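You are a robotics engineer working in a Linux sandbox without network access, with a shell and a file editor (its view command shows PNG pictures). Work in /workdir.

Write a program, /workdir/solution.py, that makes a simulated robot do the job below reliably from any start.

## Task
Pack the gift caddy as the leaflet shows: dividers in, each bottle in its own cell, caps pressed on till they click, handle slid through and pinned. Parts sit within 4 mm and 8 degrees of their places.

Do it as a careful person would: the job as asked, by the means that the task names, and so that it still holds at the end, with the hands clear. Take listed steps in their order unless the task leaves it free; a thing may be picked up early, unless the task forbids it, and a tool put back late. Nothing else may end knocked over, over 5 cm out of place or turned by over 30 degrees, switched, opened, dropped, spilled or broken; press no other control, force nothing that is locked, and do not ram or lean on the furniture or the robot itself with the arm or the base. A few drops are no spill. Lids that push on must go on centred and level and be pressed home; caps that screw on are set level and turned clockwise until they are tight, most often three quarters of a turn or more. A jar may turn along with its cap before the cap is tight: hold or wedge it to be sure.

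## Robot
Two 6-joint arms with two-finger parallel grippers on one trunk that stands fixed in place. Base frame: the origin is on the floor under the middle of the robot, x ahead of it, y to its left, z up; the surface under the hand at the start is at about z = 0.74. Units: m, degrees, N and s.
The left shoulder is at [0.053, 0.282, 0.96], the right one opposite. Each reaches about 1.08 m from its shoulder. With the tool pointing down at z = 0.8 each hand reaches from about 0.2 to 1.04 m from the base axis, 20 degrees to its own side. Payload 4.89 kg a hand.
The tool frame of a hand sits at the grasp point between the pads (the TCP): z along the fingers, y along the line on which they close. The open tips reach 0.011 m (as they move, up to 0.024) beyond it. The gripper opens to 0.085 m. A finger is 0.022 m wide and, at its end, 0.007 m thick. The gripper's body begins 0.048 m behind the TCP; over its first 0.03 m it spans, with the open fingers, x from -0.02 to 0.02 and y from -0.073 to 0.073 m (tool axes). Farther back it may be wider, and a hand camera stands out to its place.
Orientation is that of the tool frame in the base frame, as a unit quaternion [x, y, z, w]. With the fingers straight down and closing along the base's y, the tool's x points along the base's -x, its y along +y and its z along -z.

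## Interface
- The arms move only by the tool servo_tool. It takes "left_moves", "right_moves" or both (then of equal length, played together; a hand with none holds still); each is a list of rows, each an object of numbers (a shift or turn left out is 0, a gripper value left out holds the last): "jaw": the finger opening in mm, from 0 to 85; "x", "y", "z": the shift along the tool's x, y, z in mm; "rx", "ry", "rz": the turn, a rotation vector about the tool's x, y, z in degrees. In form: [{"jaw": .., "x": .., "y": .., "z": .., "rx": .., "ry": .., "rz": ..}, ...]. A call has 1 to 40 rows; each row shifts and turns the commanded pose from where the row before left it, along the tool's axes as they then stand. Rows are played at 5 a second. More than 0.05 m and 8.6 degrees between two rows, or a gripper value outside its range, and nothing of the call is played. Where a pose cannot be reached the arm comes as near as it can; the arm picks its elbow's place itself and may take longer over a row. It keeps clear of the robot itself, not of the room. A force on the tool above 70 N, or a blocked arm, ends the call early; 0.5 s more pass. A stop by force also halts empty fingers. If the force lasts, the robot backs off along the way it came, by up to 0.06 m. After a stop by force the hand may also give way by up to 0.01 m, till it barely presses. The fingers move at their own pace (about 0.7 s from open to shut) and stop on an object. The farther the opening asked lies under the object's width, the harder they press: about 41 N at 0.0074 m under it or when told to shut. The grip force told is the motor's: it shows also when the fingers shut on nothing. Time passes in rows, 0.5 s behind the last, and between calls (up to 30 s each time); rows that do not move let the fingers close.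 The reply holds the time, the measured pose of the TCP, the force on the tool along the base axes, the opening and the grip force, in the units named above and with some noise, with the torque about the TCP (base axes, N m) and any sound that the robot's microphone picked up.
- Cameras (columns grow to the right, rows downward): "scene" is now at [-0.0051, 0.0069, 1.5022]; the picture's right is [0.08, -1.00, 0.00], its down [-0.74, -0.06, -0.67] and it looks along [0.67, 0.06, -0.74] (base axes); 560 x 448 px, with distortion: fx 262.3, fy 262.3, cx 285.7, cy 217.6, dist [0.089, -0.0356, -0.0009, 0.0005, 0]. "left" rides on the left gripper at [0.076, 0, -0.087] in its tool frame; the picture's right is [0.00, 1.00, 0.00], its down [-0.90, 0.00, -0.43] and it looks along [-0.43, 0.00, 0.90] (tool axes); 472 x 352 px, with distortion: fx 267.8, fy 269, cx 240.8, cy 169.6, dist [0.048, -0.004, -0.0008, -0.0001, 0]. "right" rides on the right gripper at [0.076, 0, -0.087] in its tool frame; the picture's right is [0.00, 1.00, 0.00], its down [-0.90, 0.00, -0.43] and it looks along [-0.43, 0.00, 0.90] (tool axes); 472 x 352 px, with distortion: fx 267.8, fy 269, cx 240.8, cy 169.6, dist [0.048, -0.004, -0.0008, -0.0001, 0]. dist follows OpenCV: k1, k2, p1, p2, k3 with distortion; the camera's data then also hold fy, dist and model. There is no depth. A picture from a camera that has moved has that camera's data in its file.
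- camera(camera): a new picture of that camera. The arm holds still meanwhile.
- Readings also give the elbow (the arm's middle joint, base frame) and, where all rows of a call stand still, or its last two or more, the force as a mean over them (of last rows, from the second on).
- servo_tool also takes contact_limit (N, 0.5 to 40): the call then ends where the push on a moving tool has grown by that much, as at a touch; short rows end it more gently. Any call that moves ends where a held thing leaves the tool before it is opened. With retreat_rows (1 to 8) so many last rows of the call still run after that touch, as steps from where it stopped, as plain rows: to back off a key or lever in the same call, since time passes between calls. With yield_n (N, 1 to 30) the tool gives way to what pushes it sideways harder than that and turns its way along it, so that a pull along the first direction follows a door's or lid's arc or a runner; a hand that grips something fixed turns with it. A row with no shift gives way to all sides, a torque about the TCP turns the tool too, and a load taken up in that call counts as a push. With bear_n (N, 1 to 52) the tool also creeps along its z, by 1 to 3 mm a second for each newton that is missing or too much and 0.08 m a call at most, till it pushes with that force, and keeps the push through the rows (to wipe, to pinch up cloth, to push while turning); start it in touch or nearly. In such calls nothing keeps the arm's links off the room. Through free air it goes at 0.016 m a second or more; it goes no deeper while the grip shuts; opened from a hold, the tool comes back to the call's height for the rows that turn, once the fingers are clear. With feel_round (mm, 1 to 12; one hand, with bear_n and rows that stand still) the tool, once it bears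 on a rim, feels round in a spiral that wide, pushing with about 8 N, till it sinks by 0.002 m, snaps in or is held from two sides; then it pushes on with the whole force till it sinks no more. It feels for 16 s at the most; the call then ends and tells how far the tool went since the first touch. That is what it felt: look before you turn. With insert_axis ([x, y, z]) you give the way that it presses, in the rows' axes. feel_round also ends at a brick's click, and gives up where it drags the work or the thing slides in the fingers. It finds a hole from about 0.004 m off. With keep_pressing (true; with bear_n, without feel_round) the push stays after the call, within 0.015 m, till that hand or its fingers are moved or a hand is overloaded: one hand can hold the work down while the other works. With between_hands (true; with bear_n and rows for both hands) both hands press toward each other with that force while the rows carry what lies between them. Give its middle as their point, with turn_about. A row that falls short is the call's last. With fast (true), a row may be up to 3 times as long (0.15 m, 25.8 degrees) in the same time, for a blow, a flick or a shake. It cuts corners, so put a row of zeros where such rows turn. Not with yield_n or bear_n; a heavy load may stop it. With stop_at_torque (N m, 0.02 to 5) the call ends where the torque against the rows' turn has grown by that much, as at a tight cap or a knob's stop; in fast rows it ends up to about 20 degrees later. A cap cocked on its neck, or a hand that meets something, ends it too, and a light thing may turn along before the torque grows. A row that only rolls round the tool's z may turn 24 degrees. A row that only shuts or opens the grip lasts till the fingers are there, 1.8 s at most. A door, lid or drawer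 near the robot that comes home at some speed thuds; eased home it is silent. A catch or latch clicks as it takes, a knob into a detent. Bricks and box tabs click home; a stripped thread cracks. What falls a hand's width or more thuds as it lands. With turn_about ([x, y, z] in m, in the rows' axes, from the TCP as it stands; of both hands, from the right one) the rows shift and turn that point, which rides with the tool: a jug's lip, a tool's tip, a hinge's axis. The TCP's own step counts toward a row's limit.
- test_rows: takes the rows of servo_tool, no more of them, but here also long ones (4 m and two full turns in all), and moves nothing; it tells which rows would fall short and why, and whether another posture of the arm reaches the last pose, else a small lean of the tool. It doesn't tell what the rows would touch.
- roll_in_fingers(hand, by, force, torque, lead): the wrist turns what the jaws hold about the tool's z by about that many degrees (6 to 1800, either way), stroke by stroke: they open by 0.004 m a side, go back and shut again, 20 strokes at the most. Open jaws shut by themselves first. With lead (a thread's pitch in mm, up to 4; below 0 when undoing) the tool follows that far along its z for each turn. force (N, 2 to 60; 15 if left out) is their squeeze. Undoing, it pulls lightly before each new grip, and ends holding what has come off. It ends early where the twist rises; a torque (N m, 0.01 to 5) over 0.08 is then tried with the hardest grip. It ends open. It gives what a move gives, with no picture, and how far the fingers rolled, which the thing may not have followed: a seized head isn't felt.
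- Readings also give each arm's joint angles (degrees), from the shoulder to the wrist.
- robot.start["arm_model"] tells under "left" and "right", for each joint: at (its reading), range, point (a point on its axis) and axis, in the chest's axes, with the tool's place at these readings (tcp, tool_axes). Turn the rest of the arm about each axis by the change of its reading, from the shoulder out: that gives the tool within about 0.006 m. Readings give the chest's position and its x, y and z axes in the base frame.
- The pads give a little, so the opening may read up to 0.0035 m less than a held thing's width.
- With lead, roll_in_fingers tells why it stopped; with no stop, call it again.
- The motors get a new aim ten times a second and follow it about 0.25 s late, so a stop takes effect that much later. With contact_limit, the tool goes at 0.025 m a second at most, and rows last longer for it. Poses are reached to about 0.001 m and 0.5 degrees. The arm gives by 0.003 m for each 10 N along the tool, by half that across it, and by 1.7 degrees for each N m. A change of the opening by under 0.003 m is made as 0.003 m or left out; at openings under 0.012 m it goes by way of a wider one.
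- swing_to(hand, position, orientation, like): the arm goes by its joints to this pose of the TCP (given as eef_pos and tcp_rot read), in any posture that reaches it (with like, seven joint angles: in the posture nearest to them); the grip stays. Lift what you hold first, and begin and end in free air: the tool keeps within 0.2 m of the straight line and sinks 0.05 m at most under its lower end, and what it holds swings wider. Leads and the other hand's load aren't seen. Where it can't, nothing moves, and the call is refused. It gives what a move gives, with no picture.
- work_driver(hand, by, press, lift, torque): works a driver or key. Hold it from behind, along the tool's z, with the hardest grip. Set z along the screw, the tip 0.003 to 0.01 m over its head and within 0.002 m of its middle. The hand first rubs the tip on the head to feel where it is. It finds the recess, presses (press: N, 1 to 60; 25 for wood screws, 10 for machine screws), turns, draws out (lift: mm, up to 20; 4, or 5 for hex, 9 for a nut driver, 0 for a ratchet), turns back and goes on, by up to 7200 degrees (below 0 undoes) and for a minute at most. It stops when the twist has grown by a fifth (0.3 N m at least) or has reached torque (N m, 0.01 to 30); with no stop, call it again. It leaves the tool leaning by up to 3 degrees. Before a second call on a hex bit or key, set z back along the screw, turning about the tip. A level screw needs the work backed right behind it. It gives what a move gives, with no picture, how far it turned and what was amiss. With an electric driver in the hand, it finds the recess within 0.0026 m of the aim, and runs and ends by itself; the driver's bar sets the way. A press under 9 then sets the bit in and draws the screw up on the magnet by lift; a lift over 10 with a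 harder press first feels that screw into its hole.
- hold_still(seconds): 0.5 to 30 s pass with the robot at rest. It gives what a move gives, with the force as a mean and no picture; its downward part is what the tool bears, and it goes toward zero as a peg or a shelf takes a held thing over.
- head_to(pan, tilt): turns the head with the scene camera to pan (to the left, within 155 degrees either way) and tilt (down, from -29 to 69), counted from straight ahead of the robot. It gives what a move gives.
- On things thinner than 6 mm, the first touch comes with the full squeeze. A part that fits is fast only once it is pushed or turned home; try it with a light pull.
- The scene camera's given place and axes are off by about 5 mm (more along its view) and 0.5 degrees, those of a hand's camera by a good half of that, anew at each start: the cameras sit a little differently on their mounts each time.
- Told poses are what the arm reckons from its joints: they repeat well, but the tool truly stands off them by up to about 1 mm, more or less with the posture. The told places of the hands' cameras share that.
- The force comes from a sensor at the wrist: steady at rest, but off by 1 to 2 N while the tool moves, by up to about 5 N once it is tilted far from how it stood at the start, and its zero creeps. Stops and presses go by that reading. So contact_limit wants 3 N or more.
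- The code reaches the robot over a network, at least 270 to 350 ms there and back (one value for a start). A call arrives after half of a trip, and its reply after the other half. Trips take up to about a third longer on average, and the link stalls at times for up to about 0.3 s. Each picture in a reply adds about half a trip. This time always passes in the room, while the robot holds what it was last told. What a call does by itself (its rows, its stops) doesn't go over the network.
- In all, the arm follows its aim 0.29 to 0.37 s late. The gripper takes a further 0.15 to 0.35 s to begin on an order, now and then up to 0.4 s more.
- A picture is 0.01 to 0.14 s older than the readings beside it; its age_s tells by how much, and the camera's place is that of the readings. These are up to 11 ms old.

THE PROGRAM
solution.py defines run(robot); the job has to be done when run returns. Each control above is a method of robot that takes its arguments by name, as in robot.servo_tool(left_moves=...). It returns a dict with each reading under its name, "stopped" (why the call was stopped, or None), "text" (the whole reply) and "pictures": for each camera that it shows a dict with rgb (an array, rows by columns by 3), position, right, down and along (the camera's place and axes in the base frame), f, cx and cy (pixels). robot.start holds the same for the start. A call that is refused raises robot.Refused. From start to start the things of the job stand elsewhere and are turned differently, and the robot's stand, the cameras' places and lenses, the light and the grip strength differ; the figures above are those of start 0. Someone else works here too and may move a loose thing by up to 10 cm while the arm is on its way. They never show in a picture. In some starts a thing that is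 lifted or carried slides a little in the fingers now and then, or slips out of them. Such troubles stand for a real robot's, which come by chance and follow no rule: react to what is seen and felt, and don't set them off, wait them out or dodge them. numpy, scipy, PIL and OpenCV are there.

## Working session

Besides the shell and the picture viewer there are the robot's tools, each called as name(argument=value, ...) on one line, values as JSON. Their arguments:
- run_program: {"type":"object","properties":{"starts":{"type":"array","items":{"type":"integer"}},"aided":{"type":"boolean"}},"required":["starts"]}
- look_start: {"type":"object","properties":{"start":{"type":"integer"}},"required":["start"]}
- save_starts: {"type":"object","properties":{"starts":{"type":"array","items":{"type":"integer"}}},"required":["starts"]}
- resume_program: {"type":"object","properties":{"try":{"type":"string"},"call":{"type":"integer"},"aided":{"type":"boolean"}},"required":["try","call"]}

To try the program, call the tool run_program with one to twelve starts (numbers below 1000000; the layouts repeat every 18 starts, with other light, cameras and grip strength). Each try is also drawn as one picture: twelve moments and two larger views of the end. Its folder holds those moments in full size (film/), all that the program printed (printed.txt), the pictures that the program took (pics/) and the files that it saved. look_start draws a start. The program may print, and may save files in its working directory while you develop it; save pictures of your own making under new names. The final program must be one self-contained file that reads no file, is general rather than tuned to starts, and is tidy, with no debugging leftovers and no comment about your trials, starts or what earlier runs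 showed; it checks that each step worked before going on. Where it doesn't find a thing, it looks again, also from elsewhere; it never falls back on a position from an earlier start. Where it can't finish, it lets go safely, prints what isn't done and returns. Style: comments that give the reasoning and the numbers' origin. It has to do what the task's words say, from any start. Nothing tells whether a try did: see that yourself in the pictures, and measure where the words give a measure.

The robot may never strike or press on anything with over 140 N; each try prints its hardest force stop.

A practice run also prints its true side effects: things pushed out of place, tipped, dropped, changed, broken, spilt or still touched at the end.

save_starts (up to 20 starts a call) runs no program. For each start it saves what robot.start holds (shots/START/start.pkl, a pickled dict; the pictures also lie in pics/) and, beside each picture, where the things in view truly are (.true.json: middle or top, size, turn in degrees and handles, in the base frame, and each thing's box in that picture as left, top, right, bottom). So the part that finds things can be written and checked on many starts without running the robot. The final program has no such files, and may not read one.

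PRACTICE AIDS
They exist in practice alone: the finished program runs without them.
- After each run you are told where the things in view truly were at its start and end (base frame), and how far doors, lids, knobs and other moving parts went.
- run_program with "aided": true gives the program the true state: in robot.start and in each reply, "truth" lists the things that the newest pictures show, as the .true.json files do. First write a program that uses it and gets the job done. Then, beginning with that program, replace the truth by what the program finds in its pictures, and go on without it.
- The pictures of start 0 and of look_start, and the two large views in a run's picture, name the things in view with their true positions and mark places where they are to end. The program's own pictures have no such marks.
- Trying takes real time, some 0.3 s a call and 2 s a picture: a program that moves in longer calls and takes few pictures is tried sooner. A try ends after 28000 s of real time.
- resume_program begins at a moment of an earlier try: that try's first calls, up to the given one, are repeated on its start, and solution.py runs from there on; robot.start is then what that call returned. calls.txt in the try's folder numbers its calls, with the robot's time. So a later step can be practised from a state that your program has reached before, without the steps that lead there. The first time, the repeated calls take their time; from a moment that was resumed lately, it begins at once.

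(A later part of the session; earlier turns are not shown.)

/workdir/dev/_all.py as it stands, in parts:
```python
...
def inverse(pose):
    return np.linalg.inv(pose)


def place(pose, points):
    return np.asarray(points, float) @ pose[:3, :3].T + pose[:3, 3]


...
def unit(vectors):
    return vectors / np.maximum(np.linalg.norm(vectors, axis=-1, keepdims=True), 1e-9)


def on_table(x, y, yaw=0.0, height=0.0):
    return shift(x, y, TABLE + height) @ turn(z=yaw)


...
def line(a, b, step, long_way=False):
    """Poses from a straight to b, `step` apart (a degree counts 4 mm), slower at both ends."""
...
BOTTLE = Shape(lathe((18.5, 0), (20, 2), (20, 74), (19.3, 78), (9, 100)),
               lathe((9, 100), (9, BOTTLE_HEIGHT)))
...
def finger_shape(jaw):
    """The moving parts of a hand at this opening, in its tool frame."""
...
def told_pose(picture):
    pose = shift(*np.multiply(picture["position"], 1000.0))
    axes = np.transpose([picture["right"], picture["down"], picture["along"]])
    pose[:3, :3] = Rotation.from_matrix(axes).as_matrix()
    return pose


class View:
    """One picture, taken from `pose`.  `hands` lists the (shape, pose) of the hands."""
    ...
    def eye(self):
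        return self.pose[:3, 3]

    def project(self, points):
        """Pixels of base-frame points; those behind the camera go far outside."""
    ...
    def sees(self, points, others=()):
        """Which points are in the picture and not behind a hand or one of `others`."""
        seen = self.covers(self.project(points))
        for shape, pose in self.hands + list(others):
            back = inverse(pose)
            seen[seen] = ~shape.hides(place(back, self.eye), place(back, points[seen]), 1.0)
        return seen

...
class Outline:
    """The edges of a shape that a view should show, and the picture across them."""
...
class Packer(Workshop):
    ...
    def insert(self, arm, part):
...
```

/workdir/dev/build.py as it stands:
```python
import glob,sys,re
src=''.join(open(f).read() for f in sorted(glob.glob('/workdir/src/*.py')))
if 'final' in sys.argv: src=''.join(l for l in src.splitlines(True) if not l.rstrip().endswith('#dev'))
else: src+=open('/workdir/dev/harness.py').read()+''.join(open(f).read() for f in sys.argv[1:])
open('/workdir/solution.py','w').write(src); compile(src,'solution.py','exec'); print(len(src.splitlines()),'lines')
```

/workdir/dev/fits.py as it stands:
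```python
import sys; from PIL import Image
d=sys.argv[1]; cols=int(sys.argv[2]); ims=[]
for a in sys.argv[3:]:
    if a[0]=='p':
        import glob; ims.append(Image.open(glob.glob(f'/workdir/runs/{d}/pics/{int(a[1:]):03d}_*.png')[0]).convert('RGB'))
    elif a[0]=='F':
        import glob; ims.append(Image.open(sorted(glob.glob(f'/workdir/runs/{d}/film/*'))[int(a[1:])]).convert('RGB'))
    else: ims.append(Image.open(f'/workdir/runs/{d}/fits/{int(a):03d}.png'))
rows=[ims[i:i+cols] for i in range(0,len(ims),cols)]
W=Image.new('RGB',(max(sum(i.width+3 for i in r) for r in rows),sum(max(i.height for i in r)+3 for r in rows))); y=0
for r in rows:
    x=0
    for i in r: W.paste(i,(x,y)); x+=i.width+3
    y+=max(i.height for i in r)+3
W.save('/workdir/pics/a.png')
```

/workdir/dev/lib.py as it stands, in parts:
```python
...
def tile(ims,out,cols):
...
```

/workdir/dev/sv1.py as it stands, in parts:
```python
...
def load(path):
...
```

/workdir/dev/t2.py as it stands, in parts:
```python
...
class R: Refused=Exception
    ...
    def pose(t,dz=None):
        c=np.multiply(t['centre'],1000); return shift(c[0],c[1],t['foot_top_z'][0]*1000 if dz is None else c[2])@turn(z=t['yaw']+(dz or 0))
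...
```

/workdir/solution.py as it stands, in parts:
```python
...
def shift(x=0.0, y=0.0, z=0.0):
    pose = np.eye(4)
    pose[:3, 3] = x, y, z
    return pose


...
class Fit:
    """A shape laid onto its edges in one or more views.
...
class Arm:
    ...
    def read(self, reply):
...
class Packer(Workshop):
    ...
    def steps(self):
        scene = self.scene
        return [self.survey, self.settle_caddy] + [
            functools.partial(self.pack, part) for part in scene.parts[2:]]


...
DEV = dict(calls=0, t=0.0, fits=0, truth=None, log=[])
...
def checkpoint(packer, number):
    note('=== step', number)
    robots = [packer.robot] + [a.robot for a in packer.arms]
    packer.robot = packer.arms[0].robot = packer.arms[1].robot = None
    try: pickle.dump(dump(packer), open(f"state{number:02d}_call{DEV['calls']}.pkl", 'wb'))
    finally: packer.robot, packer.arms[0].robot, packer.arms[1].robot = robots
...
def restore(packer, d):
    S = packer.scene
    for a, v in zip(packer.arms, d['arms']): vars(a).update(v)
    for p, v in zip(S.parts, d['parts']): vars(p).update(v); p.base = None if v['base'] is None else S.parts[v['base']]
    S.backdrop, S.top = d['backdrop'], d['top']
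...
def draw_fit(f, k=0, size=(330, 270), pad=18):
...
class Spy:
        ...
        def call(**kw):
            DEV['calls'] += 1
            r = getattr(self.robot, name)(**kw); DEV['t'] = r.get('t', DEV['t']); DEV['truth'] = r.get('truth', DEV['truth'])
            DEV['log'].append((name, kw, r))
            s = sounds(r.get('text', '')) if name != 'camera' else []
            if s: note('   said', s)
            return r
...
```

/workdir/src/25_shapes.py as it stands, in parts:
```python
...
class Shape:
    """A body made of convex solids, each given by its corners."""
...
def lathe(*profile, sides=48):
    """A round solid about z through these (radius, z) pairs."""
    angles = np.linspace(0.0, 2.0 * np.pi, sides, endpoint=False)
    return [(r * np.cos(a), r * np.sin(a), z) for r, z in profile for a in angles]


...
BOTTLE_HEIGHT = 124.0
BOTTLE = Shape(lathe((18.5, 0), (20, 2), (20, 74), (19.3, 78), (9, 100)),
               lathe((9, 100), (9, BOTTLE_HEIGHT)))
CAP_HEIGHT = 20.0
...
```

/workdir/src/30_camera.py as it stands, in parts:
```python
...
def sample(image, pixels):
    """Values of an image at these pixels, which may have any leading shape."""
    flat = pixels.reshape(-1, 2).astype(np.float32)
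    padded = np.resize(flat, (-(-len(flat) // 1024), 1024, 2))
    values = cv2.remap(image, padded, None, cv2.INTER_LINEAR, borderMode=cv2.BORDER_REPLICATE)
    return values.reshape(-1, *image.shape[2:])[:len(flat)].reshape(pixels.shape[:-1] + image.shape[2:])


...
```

```bash
cd /workdir && cat runs/008_start7/log.txt | cut -c1-200 | grep -v "  spot" | head -150
```

```text
[0 0s] === step 0
[22 26s] [[0.  0.  1.  0.  0.  0. ]
 [0.  0.  0.3 0.  0.  0.7]
 [0.  0.6 0.3 0.  0.  0. ]
 [0.  0.  0.4 0.5 0.  0. ]
 [0.  0.  0.1 0.  0.9 0. ]
 [0.4 0.  0.2 0.  0.  0. ]]
[22 26s] === step 1
[22 26s] relocate caddy [700. -60.] -15 right
[22 26s]   travel right [ 810.  -154.3  971.1] room 40 h 140 False
[24 60s]     fit1 caddy 0.97/463 moved [-0.1 -0.1  0.   0.   0.  -0.2] spread [0.1 0.1 0.  0.  0.  0.1]
[27 65s]   grasp [ 0.4  0.  -0.3 -0.1  0.2 -0.2] w 9.9 [ 0.2 -0.3 -0.1]
[29 67s]     fit2 caddy 0.99/383 moved [-1.5 -1.5 -1.4 -0.2  0.5 -0.1] spread [0.2 0.1 0.3 0.1 0.1 0.1]
[29 67s]     hold vs grip [-1.   0.1  1.   0.5 -0.2  0.1]
[29 67s]   travel right [629.7 -40.1 932.1] room 18 h 140 False
[31 72s]     fit3 caddy 0.98/380 moved [-0.7 -0.1 -0.2 -0.1  0.3 -0. ] spread [0.2 0.1 0.3 0.1 0.1 0.1]
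[31 72s]     hold vs grip [-0.7  0.2  0.9  0.8 -0.4  0.1]
[33 76s]    stop right stopped in row 6 (right hand): the force on the tool changed by as much as  [ 0.4  0.6 -2.9]
[33 76s]   down [ 0.3  0.6 -0.4 -0.  -0.1  0.4] [ 0.4  0.6 -2.9]
[36 79s]     fit4 caddy 0.99/480 moved [ 0.7  0.3 -0.8 -0.  -0.   0.4] spread [0.2 0.1 0.2 0.1 0.1 0.1]
[36 79s] === step 2
[36 79s] plan long divider 7.4 left
[36 79s] lookout 24 0.84
[36 79s]   travel right [ 665.9 -198.1  939.5] room 40 h 140 False
[37 85s]   travel left [644.7 298.1 869.6] room 40 h 140 False
[39 88s]     fit5 long divider 0.86/230 moved [ 2.7 -0.2  0.   0.   0.  -0. ] spread [0.3 0.1 0.  0.  0.  0.1]
[42 93s]   grasp [ 0.1 -0.6  0.  -0.1 -0.2  0.2] w 4.0 [-1.3  0.2  1.3]
[43 95s]   travel left [740.2 -56.1 982.8] room 18 h 190 True
[45 102s]     fit6 caddy 0.98/258 moved [-0.5  0.6 -0.   0.1 -0.1  0. ] spread [0.2 0.2 1.  0.2 0.1 0.1]
[46 102s]     fit7 caddy 0.96/594 moved [ 0.1  0.3  0.6 -0.   0.1 -0. ] spread [0.2 0.2 0.1 0.1 0.1 0.1]
[46 102s]     fit8 long divider 0.89/405 moved [-2.3  0.1 -0.1  0.  -0.3  0. ] spread [0.1 0.1 0.1 0.2 0.1 0.1]
[46 102s]     hold vs grip [-2.6 -0.  -0.7  0.   0.3 -0. ]
[46 102s]   off [ -0.7   0.3 172.4   0.   -0.   20.3]
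[49 114s]     fit9 caddy 0.94/245 moved [ 0.1  0.3  0.2  0.   0.2 -0.5] spread [0.2 0.2 0.4 0.1 0.1 0.1]
[50 114s]     fit10 caddy 0.96/478 moved [ 0.8  0.8  0.6  0.2 -0.1  0.1] spread [0.2 0.3 0.1 0.2 0.1 0.2]
[50 114s]     fit11 long divider 0.68/269 moved [-0.1 -0.1 -0.4  0.   0.1  0.1] spread [0.1 0.2 0.2 0.3 0.2 0.2]
[50 114s]     hold vs grip [-2.7 -0.  -0.3  0.1  0.1 -0.1]
[50 114s]   off [ 0.5 -2.1 57.9  0.1 -0.2  0.6]
[51 122s]   end [ 0.3 -0.   0.2  0.  -0.1  0.1] [0.5 0.9 5.5]
[54 125s]     fit12 caddy 0.96/270 moved [ 0.3  0.2 -0.2 -0.   0.   0. ] spread [0.2 0.2 0.4 0.1 0.1 0.1]
[55 125s]     fit13 caddy 0.97/594 moved [ 0.6  0.5  0.6  0.  -0.2  0. ] spread [0.2 0.2 0.1 0.1 0.1 0.1]
[55 125s]     fit14 long divider 0.76/308 moved [-0.   0.2  0.1 -0.  -0.   0. ] spread [0.2 0.1 0.2 0.  0.  0. ]
[55 125s] === step 3
[55 125s] plan short divider 4.6 left
[55 125s] lookout 1 0.49
[55 125s]   travel right [ 789.8 -226.   961.8] room 40 h 140 False
[56 130s]   travel left [635.4 379.  867.7] room 16 h 190 True
[58 137s]     fit15 short divider 0.93/115 moved [ 0.   0.1  0.   0.   0.  -0.5] spread [0.4 0.1 0.  0.  0.  0.2]
[61 142s]   grasp [-0.1 -0.1 -0.2 -0.1  0.1  0. ] w 4.0 [-1.3 -0.3  1.2]
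[62 144s]   travel left [670.1 -86.1 888.9] room 16 h 140 False
[64 149s]     fit16 caddy 0.98/340 moved [ 0.6 -0.4  0.2 -0.1 -0.1  0.1] spread [0.2 0.1 0.1 0.1 0.1 0.1]
[65 149s]     fit17 caddy 0.95/490 moved [-0.3  0.6  0.4  0.2 -0.  -0.1] spread [0.3 0.3 0.3 0.1 0.1 0.1]
[65 149s]     fit18 short divider 0.84/306 moved [ 0.6  0.1 -0.2 -0.   0.3 -0. ] spread [0.3 0.1 0.2 0.2 0.4 0.2]
[65 149s]     hold vs grip [ 0.7 -0.1  0.9 -0.1 -0.3  0. ]
[65 149s]   off [ 1.1 -0.3 80.1  0.   0.2 -0.1]
[67 153s]     fit19 caddy 0.93/283 moved [ 0.1  0.   0.4 -0.  -0.   0. ] spread [0.2 0.1 0.2 0.1 0.1 0.1]
[68 153s]     fit20 caddy 0.94/452 moved [-0.4  0.6  0.2  0.3  0.  -0.1] spread [0.3 0.3 0.3 0.2 0.1 0.1]
[68 153s]     fit21 short divider 0.72/263 moved [-0.1  0.1  0.   0.1  0.1  0.1] spread [0.4 0.2 0.3 0.2 0.5 0.2]
[68 153s]     hold vs grip [ 0.8 -0.1  0.8  0.  -0.4  0. ]
[68 153s]   off [-0.4  0.  56.7  0.   0.2 -0.1]
[69 160s]   end [ 0.1  0.5 -0.   0.2 -0.1 -0.1] [-0.8  1.5  5.6]
[72 164s]     fit22 caddy 0.94/295 moved [ 0.3  0.2 -0.1  0.   0.   0.1] spread [0.2 0.1 0.1 0.1 0.1 0.1]
[73 164s]     fit23 caddy 0.96/496 moved [-0.6  0.4  0.2  0.2 -0.  -0.1] spread [0.3 0.3 0.3 0.1 0.1 0.1]
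[73 164s]     fit24 short divider 0.98/212 moved [ 0.8  0.4 -0.3  0.  -0.   0. ] spread [0.9 0.1 0.3 0.  0.  0. ]
[73 164s] === step 4
[73 164s] plan short divider 4.6 right
[73 164s] lookout 0 []
[73 164s]   travel left [ 450.  490. 1080.] room 19 h 190 False
[74 171s]   travel right [580.4 326.2 867.7] room 28 h 230 True
[76 177s]     fit25 short divider 0.94/117 moved [-0.2 -0.5  0.   0.   0.   0. ] spread [0.4 0.1 0.  0.  0.  0.2]
[79 183s]   grasp [-0.5 -0.2 -0.  -0.2 -0.1 -0.2] w 4.0 [2.  0.8 0.5]
[80 184s]   travel right [715.2 -98.3 889. ] room 20 h 140 False
[82 189s]     fit26 caddy 0.99/343 moved [-0.2 -0.2 -0.3 -0.1 -0.1 -0.1] spread [0.2 0.1 0.1 0.1 0.1 0.1]
[82 189s]     fit27 short divider 0.96/74 moved [-0.8  0.1  0.6  0.  -0.6  0.1] spread [1.6 0.2 1.5 0.3 2.1 0.2]
[82 189s]     hold vs grip [-0.4 -0.  -1.2  0.1  0.6 -0. ]
[82 189s]   off [-1.2 -0.2 80.3  0.2 -1.   0. ]
[84 192s]     fit28 caddy 0.96/285 moved [-0.2 -0.1  0.2  0.  -0.1 -0. ] spread [0.2 0.1 0.2 0.1 0.1 0.1]
[84 192s]     fit29 short divider 0.90/66 moved [-0.5 -0.   1.3  0.  -0.9 -0. ] spread [1.5 0.2 1.5 0.3 2.2 0.2]
[84 192s]     hold vs grip [-0.9 -0.  -2.7  0.   1.5 -0. ]
[84 192s]   off [-0.5  0.1 58.1 -0.1 -1.   0. ]
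[85 195s]    stop right stopped in row 10 (right hand): the force on the tool changed by as much as [ 2.1 -0.1  0.1]
[85 195s]   end [-0.8  0.4 50.   0.2  0.1  0.1] [ 2.1 -0.1  0.1]
[88 198s]     fit30 caddy 0.99/355 moved [ 0.3  0.  -0.5  0.   0.1  0.2] spread [0.3 0.2 0.1 0.1 0.1 0.1]
[88 198s]     fit31 short divider 0.94/101 moved [ 0.  -0.3 -0.   0.  -0.  -0. ] spread [2.  0.1 4.  0.  0.  0. ]
[88 198s] === step 5
[88 198s] plan blue bottle 8.4 right
[88 198s]   travel right [ 555.4 -160.1  927.9] room 17 h 140 False
[90 203s]     fit32 blue bottle 0.47/105 moved [ 4.3 -0.2  0.   0.   0.   0. ] spread [0.3 0.1 0.  0.  0.  0. ]
[90 203s] Traceback (most recent call last):
  File "solution.py", line 1562, in run
    try: _run(Spy(robot))
         ~~~~^^^^^^^^^^^^
  File "solution.py", line 1503, in run
    step()
    ~~~~^^
  File "solution.py", line 1490, in pack
    self.grasp(arm, part, grip)
    ~~~~~~~~~~^^^^^^^^^^^^^^^^^
  File "solution.py", line 1364, in grasp
    raise Failed(f"the {part.name} is not where it was")
<run_path>.Failed: the blue bottle is not where it was
```

```bash
cd /workdir && tail -32 runs/008_start0/log.txt | cut -c1-200; echo; tail -32 runs/008_start11/log.txt | cut -c1-200
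```

```text
[46 105s]     fit7 caddy 0.88/544 moved [-0.   0.5  0.3  0.   0.1 -0.1] spread [0.2 0.4 0.2 0.2 0.1 0.2]
[46 105s]     fit8 long divider 0.89/436 moved [-2.5 -0.1  0.3 -0.1 -0.  -0. ] spread [0.1 0.1 0.2 0.2 0.1 0.1]
[46 105s]     hold vs grip [-2.1 -0.  -0.8 -0.1  0.   0. ]
[46 105s]   off [ -2.   -1.5 172.1   0.   -0.   20. ]
[49 118s]     fit9 caddy 0.94/249 moved [ 0.2  0.5  0.6  0.2  0.1 -0.1] spread [0.2 0.2 0.3 0.1 0.  0.1]
[50 118s]     fit10 caddy 0.94/470 moved [-0.3 -0.1 -0.3 -0.2  0.  -0.1] spread [0.3 0.5 0.2 0.2 0.1 0.2]
[50 118s]     fit11 long divider 0.83/311 moved [ 0.8  0.   0.6  0.1 -0.2 -0. ] spread [0.2 0.2 0.3 0.3 0.2 0.2]
[50 118s]     hold vs grip [-1.4  0.1 -1.3  0.   0.2  0.1]
[50 118s]   off [ 0.4 -0.3 57.5 -0.1 -0.1  0. ]
[51 124s]    said ['left hand out of reach, approached as far as the arm can: row 17 (row 17: the arm would meet the other arm; short by 0.005 m and 0.0 degrees)']
[51 124s]   end [ 0.4 -0.3 18.9 -0.  -0.1  0.1] [0.6 0.1 2.5]
[54 127s]     fit12 caddy 0.97/304 moved [-0.4 -0.3  0.1 -0.1  0.  -0. ] spread [0.2 0.1 0.5 0.1 0.1 0.1]
[55 127s]     fit13 caddy 0.88/547 moved [ 0.1  0.3 -0.4 -0.   0.   0. ] spread [0.2 0.4 0.2 0.2 0.1 0.2]
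[55 127s]     fit14 long divider 0.78/341 moved [ 2.7  0.1  0.1 -0.  -0.  -0. ] spread [0.3 0.1 0.2 0.  0.  0. ]
[55 127s] === step 3
[55 127s] plan short divider 4.6 left
[55 127s] lookout 28 0.66
[55 127s]   travel right [604.8  86.  938.8] room 0 h 320 True
[55 127s] Traceback (most recent call last):
  File "solution.py", line 1562, in run
    try: _run(Spy(robot))
         ~~~~^^^^^^^^^^^^
  File "solution.py", line 1503, in run
    step()
    ~~~~^^
  File "solution.py", line 1489, in pack
    self.travel(self.other(arm), lookout, jaw=85.0)
    ~~~~~~~~~~~^^^^^^^^^^^^^^^^^^^^^^^^^^^^^^^^^^^^
  File "solution.py", line 1208, in travel
    raise Failed(f"the {arm.name} arm has no free way")
<run_path>.Failed: the right arm has no free way


[47 106s]     fit7 caddy 0.90/538 moved [ 0.7  1.4  1.7  0.1  0.  -0.2] spread [0.2 0.3 0.3 0.2 0.1 0.1]
[47 106s]     fit8 long divider 0.75/398 moved [ 0.2 -0.   0.  -0.1  0.2 -0. ] spread [0.1 0.1 0.2 0.2 0.1 0.1]
[47 106s]     hold vs grip [ 0.4 -0.1  0.6 -0.1 -0.2  0. ]
[47 106s]   off [ -0.   -0.8 170.   -0.1  -0.3  20.3]
[50 118s]     fit9 caddy 0.93/228 moved [ 0.8  0.6  0.5 -0.1 -0.1 -0.6] spread [0.2 0.2 0.3 0.1 0.  0.1]
[51 118s]     fit10 caddy 0.92/477 moved [ 0.7  1.6  1.2  0.2  0.  -0.4] spread [0.2 0.4 0.3 0.2 0.1 0.2]
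[51 118s]     fit11 long divider 0.63/231 moved [ 0.3 -0.2  0.4 -0.1 -0.2  0.2] spread [0.2 0.2 0.4 0.3 0.3 0.2]
[51 118s]     hold vs grip [ 0.6 -0.1  0.1 -0.2 -0.  -0.2]
[51 118s]   off [-0.1  0.6 57.8 -0.3 -0.1  0.5]
[52 126s]    stop left stopped in row 25 (left hand): the force on the tool changed by as much as  [-0.1  0.8  0.6]
[52 126s]   end [ 0.   0.3  0.5  0.3 -0.1  0.1] [-0.1  0.8  0.6]
[55 130s]     fit12 caddy 0.95/241 moved [-0.5 -0.2 -0.1 -0.1  0.  -0. ] spread [0.2 0.1 0.4 0.1 0.  0.1]
[56 130s]     fit13 caddy 0.92/551 moved [ 1.2  1.7  1.3  0.3  0.  -0.3] spread [0.2 0.3 0.3 0.2 0.1 0.1]
[56 130s]     fit14 long divider 0.78/303 moved [-3.   0.2 -0.3  0.   0.  -0. ] spread [0.3 0.1 0.3 0.  0.  0. ]
[56 130s] === step 3
[56 130s] plan short divider 4.6 left
[56 130s] lookout 27 0.6
[56 130s]   travel right [ 624.3 -324.8  942.4] room 0 h 320 True
[56 130s] Traceback (most recent call last):
  File "solution.py", line 1562, in run
    try: _run(Spy(robot))
         ~~~~^^^^^^^^^^^^
  File "solution.py", line 1503, in run
    step()
    ~~~~^^
  File "solution.py", line 1489, in pack
    self.travel(self.other(arm), lookout, jaw=85.0)
    ~~~~~~~~~~~^^^^^^^^^^^^^^^^^^^^^^^^^^^^^^^^^^^^
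  File "solution.py", line 1208, in travel
    raise Failed(f"the {arm.name} arm has no free way")
<run_path>.Failed: the right arm has no free way
```

```bash
cd /workdir && ls runs/008_start7/pics | tail -3; python3 dev/fits.py 008_start7 3 8 11 32 18 21 27 p$(ls runs/008_start7/pics | tail -1 | cut -c1-3)
```

```text
108_right.png
111_right.json
111_right.png
```

View /workdir/pics/a.png

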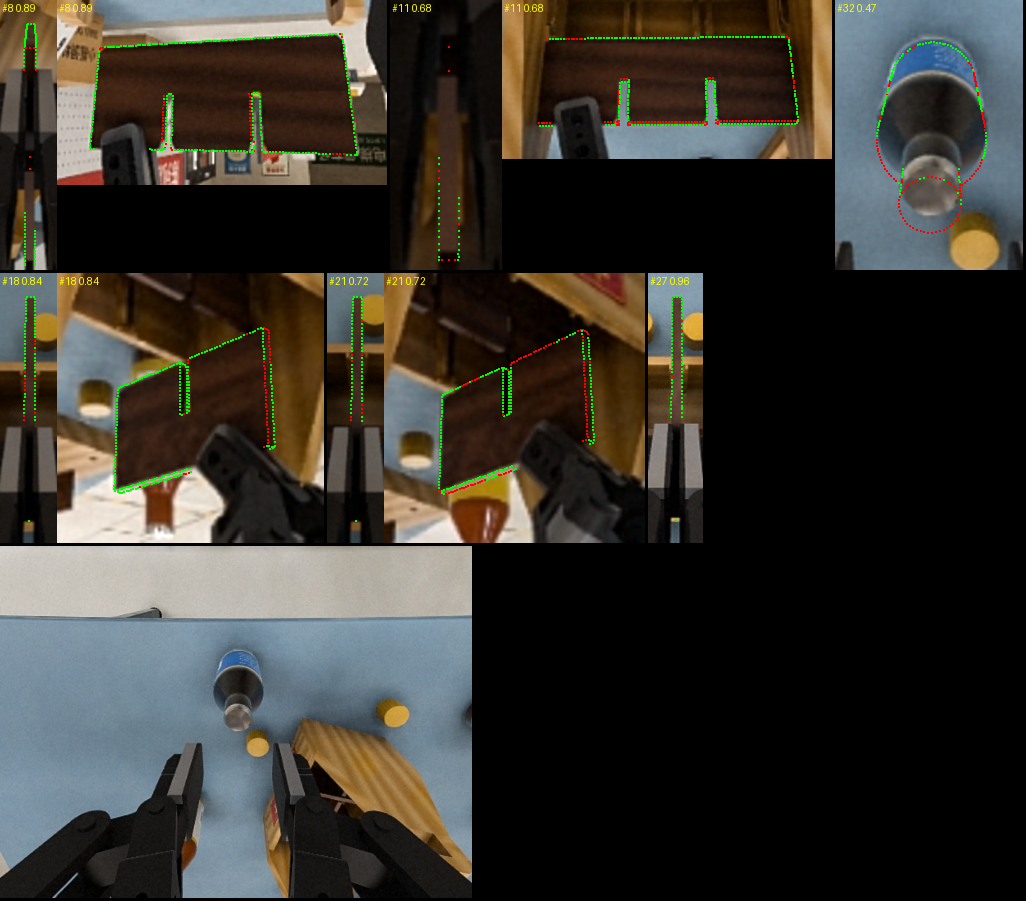

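```bash
cd /workdir && cat dev/dims.py; cat dev/lib.py; python3 - <<'E'
import json,glob
f=sorted(glob.glob('shots/0/pics/*scene*.true.json'))[0]
d=json.load(open(f))
for t in (d if isinstance(d,list) else d.get('things',d)): print(t)
E
```

```text
from sv1 import *
def residual_fit(build,p0,cases,slack,iters=2,step=0.3):
    """joint least squares of shape parameters; cases=[(pose,views,others)]"""
    p=dict(p0); names=list(p); poses=[c[0] for c in cases]
    for it in range(iters):
        sh=build(**p); alt=[build(**dict(p,**{n:p[n]+step})) for n in names]
        A=np.zeros((len(names),)*2); b=np.zeros(len(names)); sharel=[]; rms=[]
        for i,(P,V,O) in enumerate(cases):
            f=Fit(sh,poses[i],V,slack,O); poses[i]=f.pose; sharel.append(f.share)
            if f.count<20: continue
            J=[];R=[];W=[]
            for v in V:
                o=Outline(sh,f.pose,v,O,5.0)
                if not len(o.points): continue
                found,sure=o.nearest(np.zeros(len(o.points)),1.2)
                cols=[]
                for a in alt:
                    # displacement of each edge point: nearest edge of same direction in altered shape
                    E=a.edges; idx=np.array([np.argmin(((sh.edges[:,0]-q)**2).sum(1)) for q in o.points]); e=sh.edges[idx]
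                    same=(np.abs(e[:,1]@E[:,1].T)>0.995)&(np.abs((e[:,2]+e[:,3])@(E[:,2]+E[:,3]).T-((e[:,2]+e[:,3])**2).sum(1)[:,None])<0.05)
                    d=np.linalg.norm(o.points[:,None]-E[None,:,0],axis=2)+100*~same
                    q=E[d.argmin(1),0]
                    cols.append(np.where(d.min(1)<4,((v.project(place(f.pose,q))-o.pixels)*o.normal).sum(1)/step,0))
                J.append(np.c_[np.transpose(cols),o.slopes[:,np.array(slack)>0]]); R.append(found); W.append(sure*np.maximum(1-(found/2.4)**2,0)**2)
            J=np.concatenate(J);R=np.concatenate(R);W=np.concatenate(W); N=J.T@(W[:,None]*J); g=J.T@(W*R); k=len(names)
            X=np.linalg.solve(N[k:,k:]+1e-3*np.eye(len(N)-k),np.c_[N[k:,:k],g[k:]])
            A+=N[:k,:k]-N[:k,k:]@X[:,:k]; b+=g[:k]-N[:k,k:]@X[:,k]; rms.append(np.sqrt((W*R*R).sum()/W.sum()))
        d=np.linalg.solve(A+np.eye(len(names)),b)
        for n,x in zip(names,d): p[n]+=x
        print({n:round(float(x),2) for n,x in p.items()},'share',np.round(sharel,2),'rms',np.round(np.mean(rms),2))
    return p,poses
if __name__=='__main__':
    D={s:load(f'runs/006_start{s}') for s in (0,1,3,5,7,11)}
    def cases(name,tags,off=np.eye(4),n=5):
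        out=[]
        for s,(L,cal,st) in D.items():
            T=truth_pose([t for t in st['truth'] if name in t['name']][0])@off
            for hand in ('left','right'):
                V=[v for t,h,v,r in L if h==hand and v.sees(T[None,:3,3])[0]]
                V=sorted(V,key=lambda v:np.linalg.norm(v.eye-T[:3,3]))[:n]
                if len(V)>=3 and np.linalg.norm(V[0].eye-T[:3,3])<tags: out.append((T,V,[])); break
        return out
    residual_fit(lambda l,w,h:Shape(box((-l,l),(-w,w),(0,h)),spacing=4),dict(l=100,w=58,h=18),cases('long divider',400,shift(0,-35,-6)),(3,3,0,0,0,2),3)
    residual_fit(lambda l,t,h,a,b,m:Shape(box((-l,l),(-t,t),(0,m)),*[box(xs,(-t,t),(m,h)) for xs in((-l,-b),(-a,a),(b,l))],spacing=2),dict(l=67,t=2,h=50,a=20.5,b=25.5,m=25),[(T,V,[(Shape(box((-100,100),(-93,23),(-6,12))),T)]) for T,V,_ in cases('long divider',400)],(3,3,0,0,0,2))
    residual_fit(lambda r,h:Shape(lathe((r,0),(r,h)),spacing=1.5),dict(r=12.5,h=20),cases('gift cap',340),(3,3,0,0,0,0))
    residual_fit(lambda a,b,w,t,c,e,g:Shape(box((a,b),(-w,w),(-t,t)),box((b,c),(-t,t),(-t,t))+box((e,),(-g,g),(-g,g)),spacing=2),dict(a=-100,b=-77,w=16,t=8,c=92,e=100,g=4.5),cases('caddy handle',340),(3,3,0,0,0,2))
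    residual_fit(lambda r,z1,z2,n,h:Shape(lathe((r-1.5,0),(r,2),(r,z1),(r-.7,z1+4),(n,z2),sides=24),lathe((n,z2),(n,h),sides=24),spacing=3),dict(r=20,z1=74,z2=100,n=9,h=124),cases('white',340)+cases('blue',340),(3,3,0,0,0,0))
    def cad(w,wi,rim,gi,go,sh,nz,nw,top,hw,h0,h1):
        return Shape(box((-gi,gi),(-wi,wi),(0,FLOOR)),*[box((-gi,gi),(s*wi,s*w),(0,rim)) for s in(-1,1)],
          *[slab(o,0,(e*gi,e*go)) for e in(-1,1) for o in(mirrored([(w,0),(w,sh),(nw,h0)]),itertools.product((hw,nw),(h0,h1)),itertools.product((-hw,-nw),(h0,h1)),mirrored([(nw,h1),(nw,top-8),(nw-2.5,top-3),(12,top)]))],spacing=4)
    residual_fit(cad,dict(w=50.5,wi=44.5,rim=58,gi=68,go=78,sh=66,nz=0,nw=20,top=170,hw=8.6,h0=143.4,h1=160.6),cases('gift caddy',400,n=6),(3,3,0,0,0,2))
import glob,pickle,sys,time
src=''.join(open(f).read() for f in sorted(glob.glob('/workdir/src/*.py')))
open('/workdir/dev/_all.py','w').write(src)
sys.path.insert(0,'/workdir/dev')
from _all import *
from PIL import Image, ImageDraw
np.set_printoptions(suppress=True,linewidth=200,precision=2)
def tcp_of(r,h):
    T=shift(*np.multiply(r[h+'_eef_pos'],1000)); T[:3,:3]=Rotation.from_quat(r[h+'_tcp_rot']).as_matrix(); return T
def six(T): return np.r_[T[:3,3],rotvec(T)]
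def tile(ims,out,cols):
    ims=[Image.fromarray(i) if isinstance(i,np.ndarray) else i for i in ims]
    rows=[ims[i:i+cols] for i in range(0,len(ims),cols)]
    W=Image.new('RGB',(max(sum(i.width+3 for i in r) for r in rows),sum(max(i.height for i in r)+3 for r in rows)))
    y=0
    for r in rows:
        x=0
        for i in r: W.paste(i,(x,y)); x+=i.width+3
        y+=max(i.height for i in r)+3
    W.save(out)
def draw_fit(f,s=3,pad=14,size=None,vi=0):
    o=f.outlines[vi]; n0=sum(len(q.points) for q in f.outlines[:vi]); hits=f.hits[n0:n0+len(o.points)]
    uv=o.view.project(place(f.pose,o.points)); h,w=o.view.rgb.shape[:2]
    x0,y0=np.maximum(uv.min(0)-pad,0).astype(int); x1,y1=np.minimum(uv.max(0)+pad,(w,h)).astype(int)
    if size: s=min(size[0]/(x1-x0),size[1]/(y1-y0))
    im=Image.fromarray(o.view.rgb[y0:y1,x0:x1]).resize((int((x1-x0)*s),int((y1-y0)*s)),Image.BICUBIC); d=ImageDraw.Draw(im)
    for (u,v),k in zip((uv-(x0,y0)+.5)*s,hits): d.rectangle([u-.7,v-.7,u+.7,v+.7],fill=(0,255,0) if k else (255,0,0))
    d.text((2,2),f'{f.share:.2f} {f.count}',fill=(255,255,0))
    return im
{'name': 'gift caddy', 'centre': [0.805, 0.104, 0.825], 'size': [0.156, 0.101, 0.17], 'yaw': 179.0, 'tilt': 0, 'foot_top_z': [0.74, 0.91], 'box': [262, 149, 291, 209]}
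{'name': 'long divider', 'centre': [0.625, 0.433, 0.771], 'size': [0.134, 0.004, 0.05], 'yaw': -91.0, 'tilt': 0, 'foot_top_z': [0.746, 0.796], 'box': [163, 211, 204, 221]}
{'name': 'short divider', 'centre': [0.59, 0.433, 0.771], 'size': [0.088, 0.004, 0.05], 'yaw': -91.0, 'tilt': 0, 'foot_top_z': [0.746, 0.796], 'box': [166, 218, 194, 228]}
{'name': 'short divider', 'centre': [0.555, 0.434, 0.771], 'size': [0.088, 0.004, 0.05], 'yaw': -91.0, 'tilt': 0, 'foot_top_z': [0.746, 0.796], 'box': [162, 226, 191, 235]}
{'name': 'purple soy miniature', 'centre': [0.541, -0.069, 0.802], 'size': [0.04, 0.04, 0.124], 'yaw': 170.0, 'tilt': 0, 'foot_top_z': [0.74, 0.864], 'box': [314, 224, 328, 254]}
{'name': 'red chilli oil miniature', 'centre': [0.619, -0.166, 0.802], 'size': [0.04, 0.04, 0.124], 'yaw': -137.0, 'tilt': 0, 'foot_top_z': [0.74, 0.864], 'box': [341, 208, 356, 237]}
{'name': 'yellow sesame oil miniature', 'centre': [0.731, 0.012, 0.802], 'size': [0.04, 0.04, 0.124], 'yaw': 165.0, 'tilt': 0, 'foot_top_z': [0.74, 0.864], 'box': [294, 183, 305, 212]}
{'name': 'blue vinegar miniature', 'centre': [0.628, -0.237, 0.802], 'size': [0.04, 0.04, 0.124], 'yaw': -30.0, 'tilt': 0, 'foot_top_z': [0.74, 0.864], 'box': [360, 207, 378, 236]}
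{'name': 'green pepper oil miniature', 'centre': [0.804, 0.227, 0.802], 'size': [0.04, 0.04, 0.124], 'yaw': -35.0, 'tilt': 0, 'foot_top_z': [0.74, 0.864], 'box': [242, 169, 254, 196]}
{'name': 'white rice wine miniature', 'centre': [0.821, -0.098, 0.802], 'size': [0.04, 0.04, 0.124], 'yaw': -56.0, 'tilt': 0, 'foot_top_z': [0.74, 0.864], 'box': [322, 169, 334, 198]}
{'name': 'caddy handle', 'centre': [0.76, 0.488, 0.748], 'size': [0.2, 0.032, 0.016], 'yaw': 148.0, 'tilt': 0, 'foot_top_z': [0.74, 0.756], 'box': [162, 180, 205, 211]}
{'name': 'handle pin', 'centre': [0.776, 0.348, 0.749], 'size': [0.018, 0.018, 0.052], 'yaw': -5.0, 'tilt': 90, 'foot_top_z': [0.74, 0.758], 'box': [213, 193, 226, 198]}
{'name': 'gift cap', 'centre': [0.729, -0.101, 0.75], 'size': [0.025, 0.025, 0.02], 'yaw': 22.0, 'tilt': 0, 'foot_top_z': [0.74, 0.76], 'box': [325, 205, 331, 213]}
{'name': 'gift cap', 'centre': [0.622, 0.162, 0.75], 'size': [0.025, 0.025, 0.02], 'yaw': -115.0, 'tilt': 0, 'foot_top_z': [0.74, 0.76], 'box': [254, 222, 261, 230]}
{'name': 'gift cap', 'centre': [0.6, 0.071, 0.75], 'size': [0.025, 0.025, 0.02], 'yaw': -154.0, 'tilt': 0, 'foot_top_z': [0.74, 0.76], 'box': [278, 227, 285, 236]}
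{'name': 'gift cap', 'centre': [0.651, -0.002, 0.75], 'size': [0.025, 0.025, 0.02], 'yaw': -7.0, 'tilt': 0, 'foot_top_z': [0.74, 0.76], 'box': [298, 218, 306, 226]}
```

```bash
cd /workdir && cat > dev/rl.py <<'E'
"""load a run: views with calibrated mounts"""
import sys,glob,pickle,os
sys.path.insert(0,'/workdir/dev')
from lib import *
import _all
_all.note=lambda *a:None
_all.show=lambda *a:None
def load_run(name):
    d=f'/workdir/runs/{name}'
    log=pickle.load(open(d+'/log.pkl','rb'))
    states=sorted(glob.glob(d+'/state*.pkl'))
    st=[s for s in (pickle.load(open(f,'rb')) for f in states) if s['arms'][0]][0]
    views={}; last=log[0][2]
    for i,(n,kw,r) in enumerate(log):
        if n=='camera':
            h=kw['camera']
            if h=='scene': continue
            a=st['arms'][h=='right']; p=r['pictures'][h]
            tool=told_pose(p)@inverse(a['told_mount'])
            v=View(p,tool@a['mount'],a['gains'],[(finger_shape(min(max(round(last[h+'_grip_width']*1000),0),85)),tool)]); v.tool=tool; v.hand=h
            views[i]=v
        elif 'left_eef_pos' in r: last=r
    return log,views,st
def crop(v,pts,size=420,pad=14,marks=None):
    uv=v.project(pts); h,w=v.rgb.shape[:2]
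    x0,y0=np.maximum(uv.min(0)-pad,0).astype(int); x1,y1=np.minimum(uv.max(0)+pad,(w,h)).astype(int)
    s=size/max(x1-x0,y1-y0)
    im=Image.fromarray(v.rgb[y0:y1,x0:x1]).resize((int((x1-x0)*s),int((y1-y0)*s)),Image.BICUBIC); d=ImageDraw.Draw(im)
    if marks is not None:
        for u,q in (v.project(marks)-(x0,y0)+.5)*s: d.rectangle([u-.5,q-.5,u+.5,q+.5],fill=(0,255,0))
    return im
def overlay(v,shape,pose,size=420,pad=14):
    o=Outline(shape,pose,v,[],5.0,[np.eye(4)])
    return crop(v,place(pose,shape.corners),size,pad,place(pose,o.points))
E
cat > dev/b1.py <<'E'
from rl import *
log,V,st=load_run('008_start7')
ims=[overlay(V[90],BOTTLE,on_table(555,-160))]
for P in [on_table(732,-225),on_table(605,106),on_table(555,-160)]:
    c=place(P,(0,0,60))
    vs=sorted([v for v in V.values() if v.sees(place(P,np.array([(0,0,0),(0,0,124.)]))).all() and abs(unit(v.eye-c)[2])<.8],key=lambda v:np.linalg.norm(v.eye-c))[:2]
    ims+=[overlay(v,BOTTLE,P) for v in vs]
tile(ims,'/workdir/pics/a.png',4)
E
python3 dev/b1.py
```

```text
(no output)
```

View /workdir/pics/a.png

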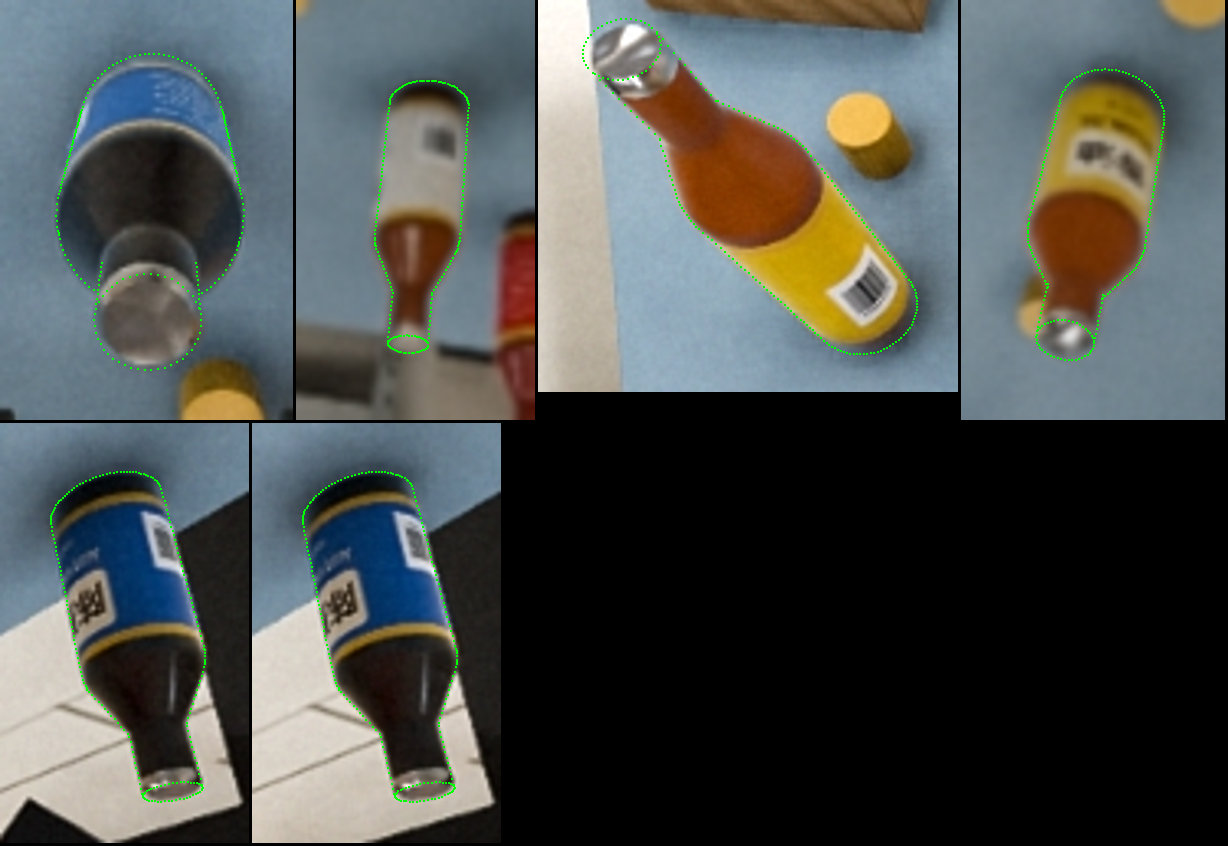

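```bash
cd /workdir && cat > dev/b2.py <<'E'
from rl import *
B={'008_start7':dict(purple=(896,53),red=(825,-328),yellow=(605,106),blue=(555,-160),green=(890,-58),white=(732,-225)),
'008_start0':dict(purple=(541,-69),red=(619,-166),yellow=(731,12),blue=(628,-237),green=(804,227),white=(821,-98)),
'008_start11':dict(purple=(641,-64),red=(722,-219),yellow=(710,169),blue=(911,-174),green=(638,113),white=(712,-142))}
C=[]
for run,bs in B.items():
    log,V,st=load_run(run)
    for n,xy in bs.items():
        P=on_table(*xy); c=place(P,(0,0,60)); oth=[(BOTTLE,on_table(*q)) for q in bs.values() if q is not xy]
        for i,v in V.items():
            if v.sees(place(P,np.array([(0,0,0),(0,0,124.),(0,0,60)])),oth).all() and abs(unit(v.eye-c)[2])<.72:
                sharp=cv2.Laplacian(cv2.GaussianBlur(v.rgb,(0,0),1).astype(np.float32),-1).std()
                C.append((np.linalg.norm(v.eye-c)/sharp,n,run,i,v,P))
C.sort(key=lambda c:c[0]); ims=[]; seen={}
for s,n,run,i,v,P in C:
    if seen.get(n,0)>=1: continue
    seen[n]=1
    # rectify onto the bottle's surface facing the camera (middle strip) and the plane through its axis
    d=unit((v.eye-P[:3,3])*(1,1,0)); u=np.array([-d[1],d[0],0])
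    S=6; U,Z=np.meshgrid(np.arange(-26,26,1/S),np.arange(130,-4,-1/S))
    R=np.interp(Z,[0,2,74,78,100,124],[18.5,20,20,19.3,9,9]); D=np.sqrt(np.maximum(R*R-U*U,0))
    pts=P[:3,3]+U[...,None]*u+D[...,None]*d+Z[...,None]*np.array([0,0,1.])
    im=Image.fromarray(sample(v.rgb,v.project(pts))); dr=ImageDraw.Draw(im)
    for z in range(0,131,10): dr.line([0,(130-z)*S,10,(130-z)*S],fill='yellow'); dr.text((12,(130-z)*S-5),str(z),fill='yellow')
    ims.append(im.crop((0,0,200,804))); print(n,run,i,round(np.linalg.norm(v.eye-P[:3,3])))
tile(ims,'/workdir/pics/a.png',6)
E
python3 dev/b2.py
```

```text
green 008_start7 73 360
blue 008_start7 73 409
yellow 008_start7 88 375
purple 008_start0 50 475
white 008_start11 31 360
red 008_start0 20 687
```

View /workdir/pics/a.png

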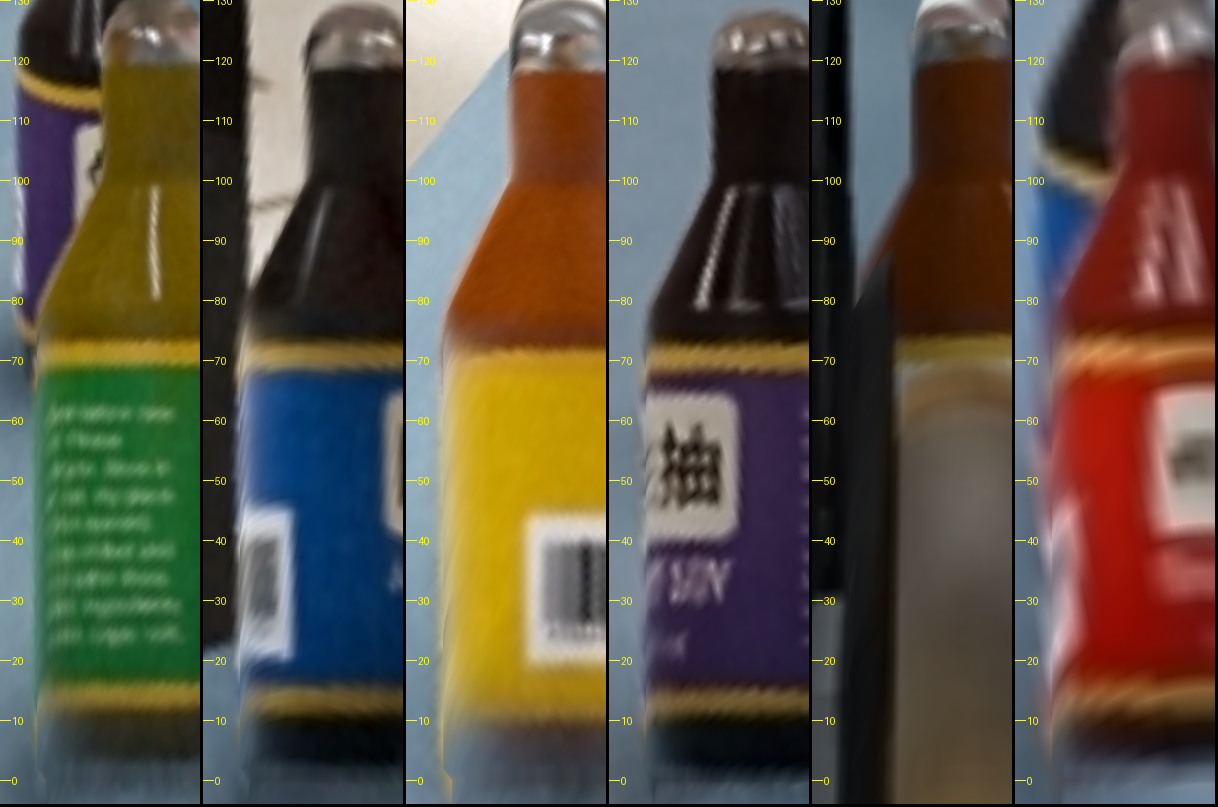

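```bash
cd /workdir && python3 - <<'E'
import re
p='src/25_shapes.py'; s=open(p).read()
s=s.replace('''BOTTLE = Shape(lathe((18.5, 0), (20, 2), (20, 74), (19.3, 78), (9, 100)),
               lathe((9, 100), (9, BOTTLE_HEIGHT)))''','''# The foot is clear glass and hardly shows; the rims of the label and the foil do.
BOTTLE = Shape(lathe((17, 0), (19.6, 11), (19.6, 76), (9, 100)), lathe((20, 11), (20, 72.5)),
               lathe((8.8, 100), (8.8, 119)), lathe((9.1, 119), (9.1, 122.5), (8, BOTTLE_HEIGHT)))''')
open(p,'w').write(s)
E
cat > dev/resume.py <<'E'
"""resume.py RUN STEP : build solution.py so that it goes on from that checkpoint"""
import sys,glob,pickle,base64,zlib,subprocess,re
run,step=sys.argv[1],int(sys.argv[2]); d=f'/workdir/runs/{run}'
f=glob.glob(f'{d}/state{step:02d}_call*.pkl')[0]; call=int(re.search(r'call(\d+)',f).group(1))
log=pickle.load(open(d+'/log.pkl','rb')); base=log[0][1].get('base',0)
start={k:v for k,v in log[0][2].items() if k not in('pictures','truth')}
last={k:v for k,v in [r for n,kw,r in log[:call-base+1] if 'left_eef_pos' in r][-1].items() if k not in('pictures','truth')}
blob=base64.b64encode(zlib.compress(pickle.dumps((start,last,pickle.load(open(f,'rb')))))).decode()
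open('/workdir/dev/_resume.py','w').write(f'''
import zlib
def _run(robot):
    start,last,state=pickle.loads(zlib.decompress(base64.b64decode("{blob}")))
    robot.start=dict(start,**{{k:v for k,v in last.items()}}); DEV['log'][0]=('start',dict(base={call}),robot.start); DEV['calls']={call}
    packer=Packer(robot); restore(packer,state)
    for number,step in list(enumerate(packer.steps()))[{step}:]:
        checkpoint(packer,number); step()
''')
subprocess.run(['python3','/workdir/dev/build.py','/workdir/dev/_resume.py']+sys.argv[3:]); print('resume',run,'call',call)
E
cat > dev/b1.py <<'E'
from rl import *
log,V,st=load_run('008_start7')
P=on_table(555,-160)
ims=[overlay(V[90],BOTTLE,P)]
for d in [(0,0),(5,0),(-4,4)]:
    f=Fit(BOTTLE,P@shift(*d),[V[90]],(8,8,0,0,0,0)); print(f.share,f.pose[:3,3],f.spread)
ims.append(draw_fit(f,size=(420,420)))
tile(ims,'/workdir/pics/a.png',4)
E
python3 dev/b1.py; head -8 runs/008_start7/calls.txt; tail -4 runs/008_start7/calls.txt
```

```text
0.5282392026578073 [ 555.37 -159.58  740.  ] [0.14 0.1  0.   0.   0.   0.  ]
0.5481727574750831 [ 555.4  -159.55  740.  ] [0.13 0.09 0.   0.   0.   0.  ]
0.5348837209302325 [ 555.48 -159.5   740.  ] [0.14 0.1  0.   0.   0.   0.  ]
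1 2.0 s servo_tool
2 2.3 s camera
3 2.8 s camera
4 5.7 s servo_tool
5 6.0 s camera
6 6.5 s camera
7 8.6 s servo_tool
8 9.0 s camera
87 198.5 s servo_tool
88 198.9 s camera
89 202.7 s servo_tool
90 203.1 s camera
```

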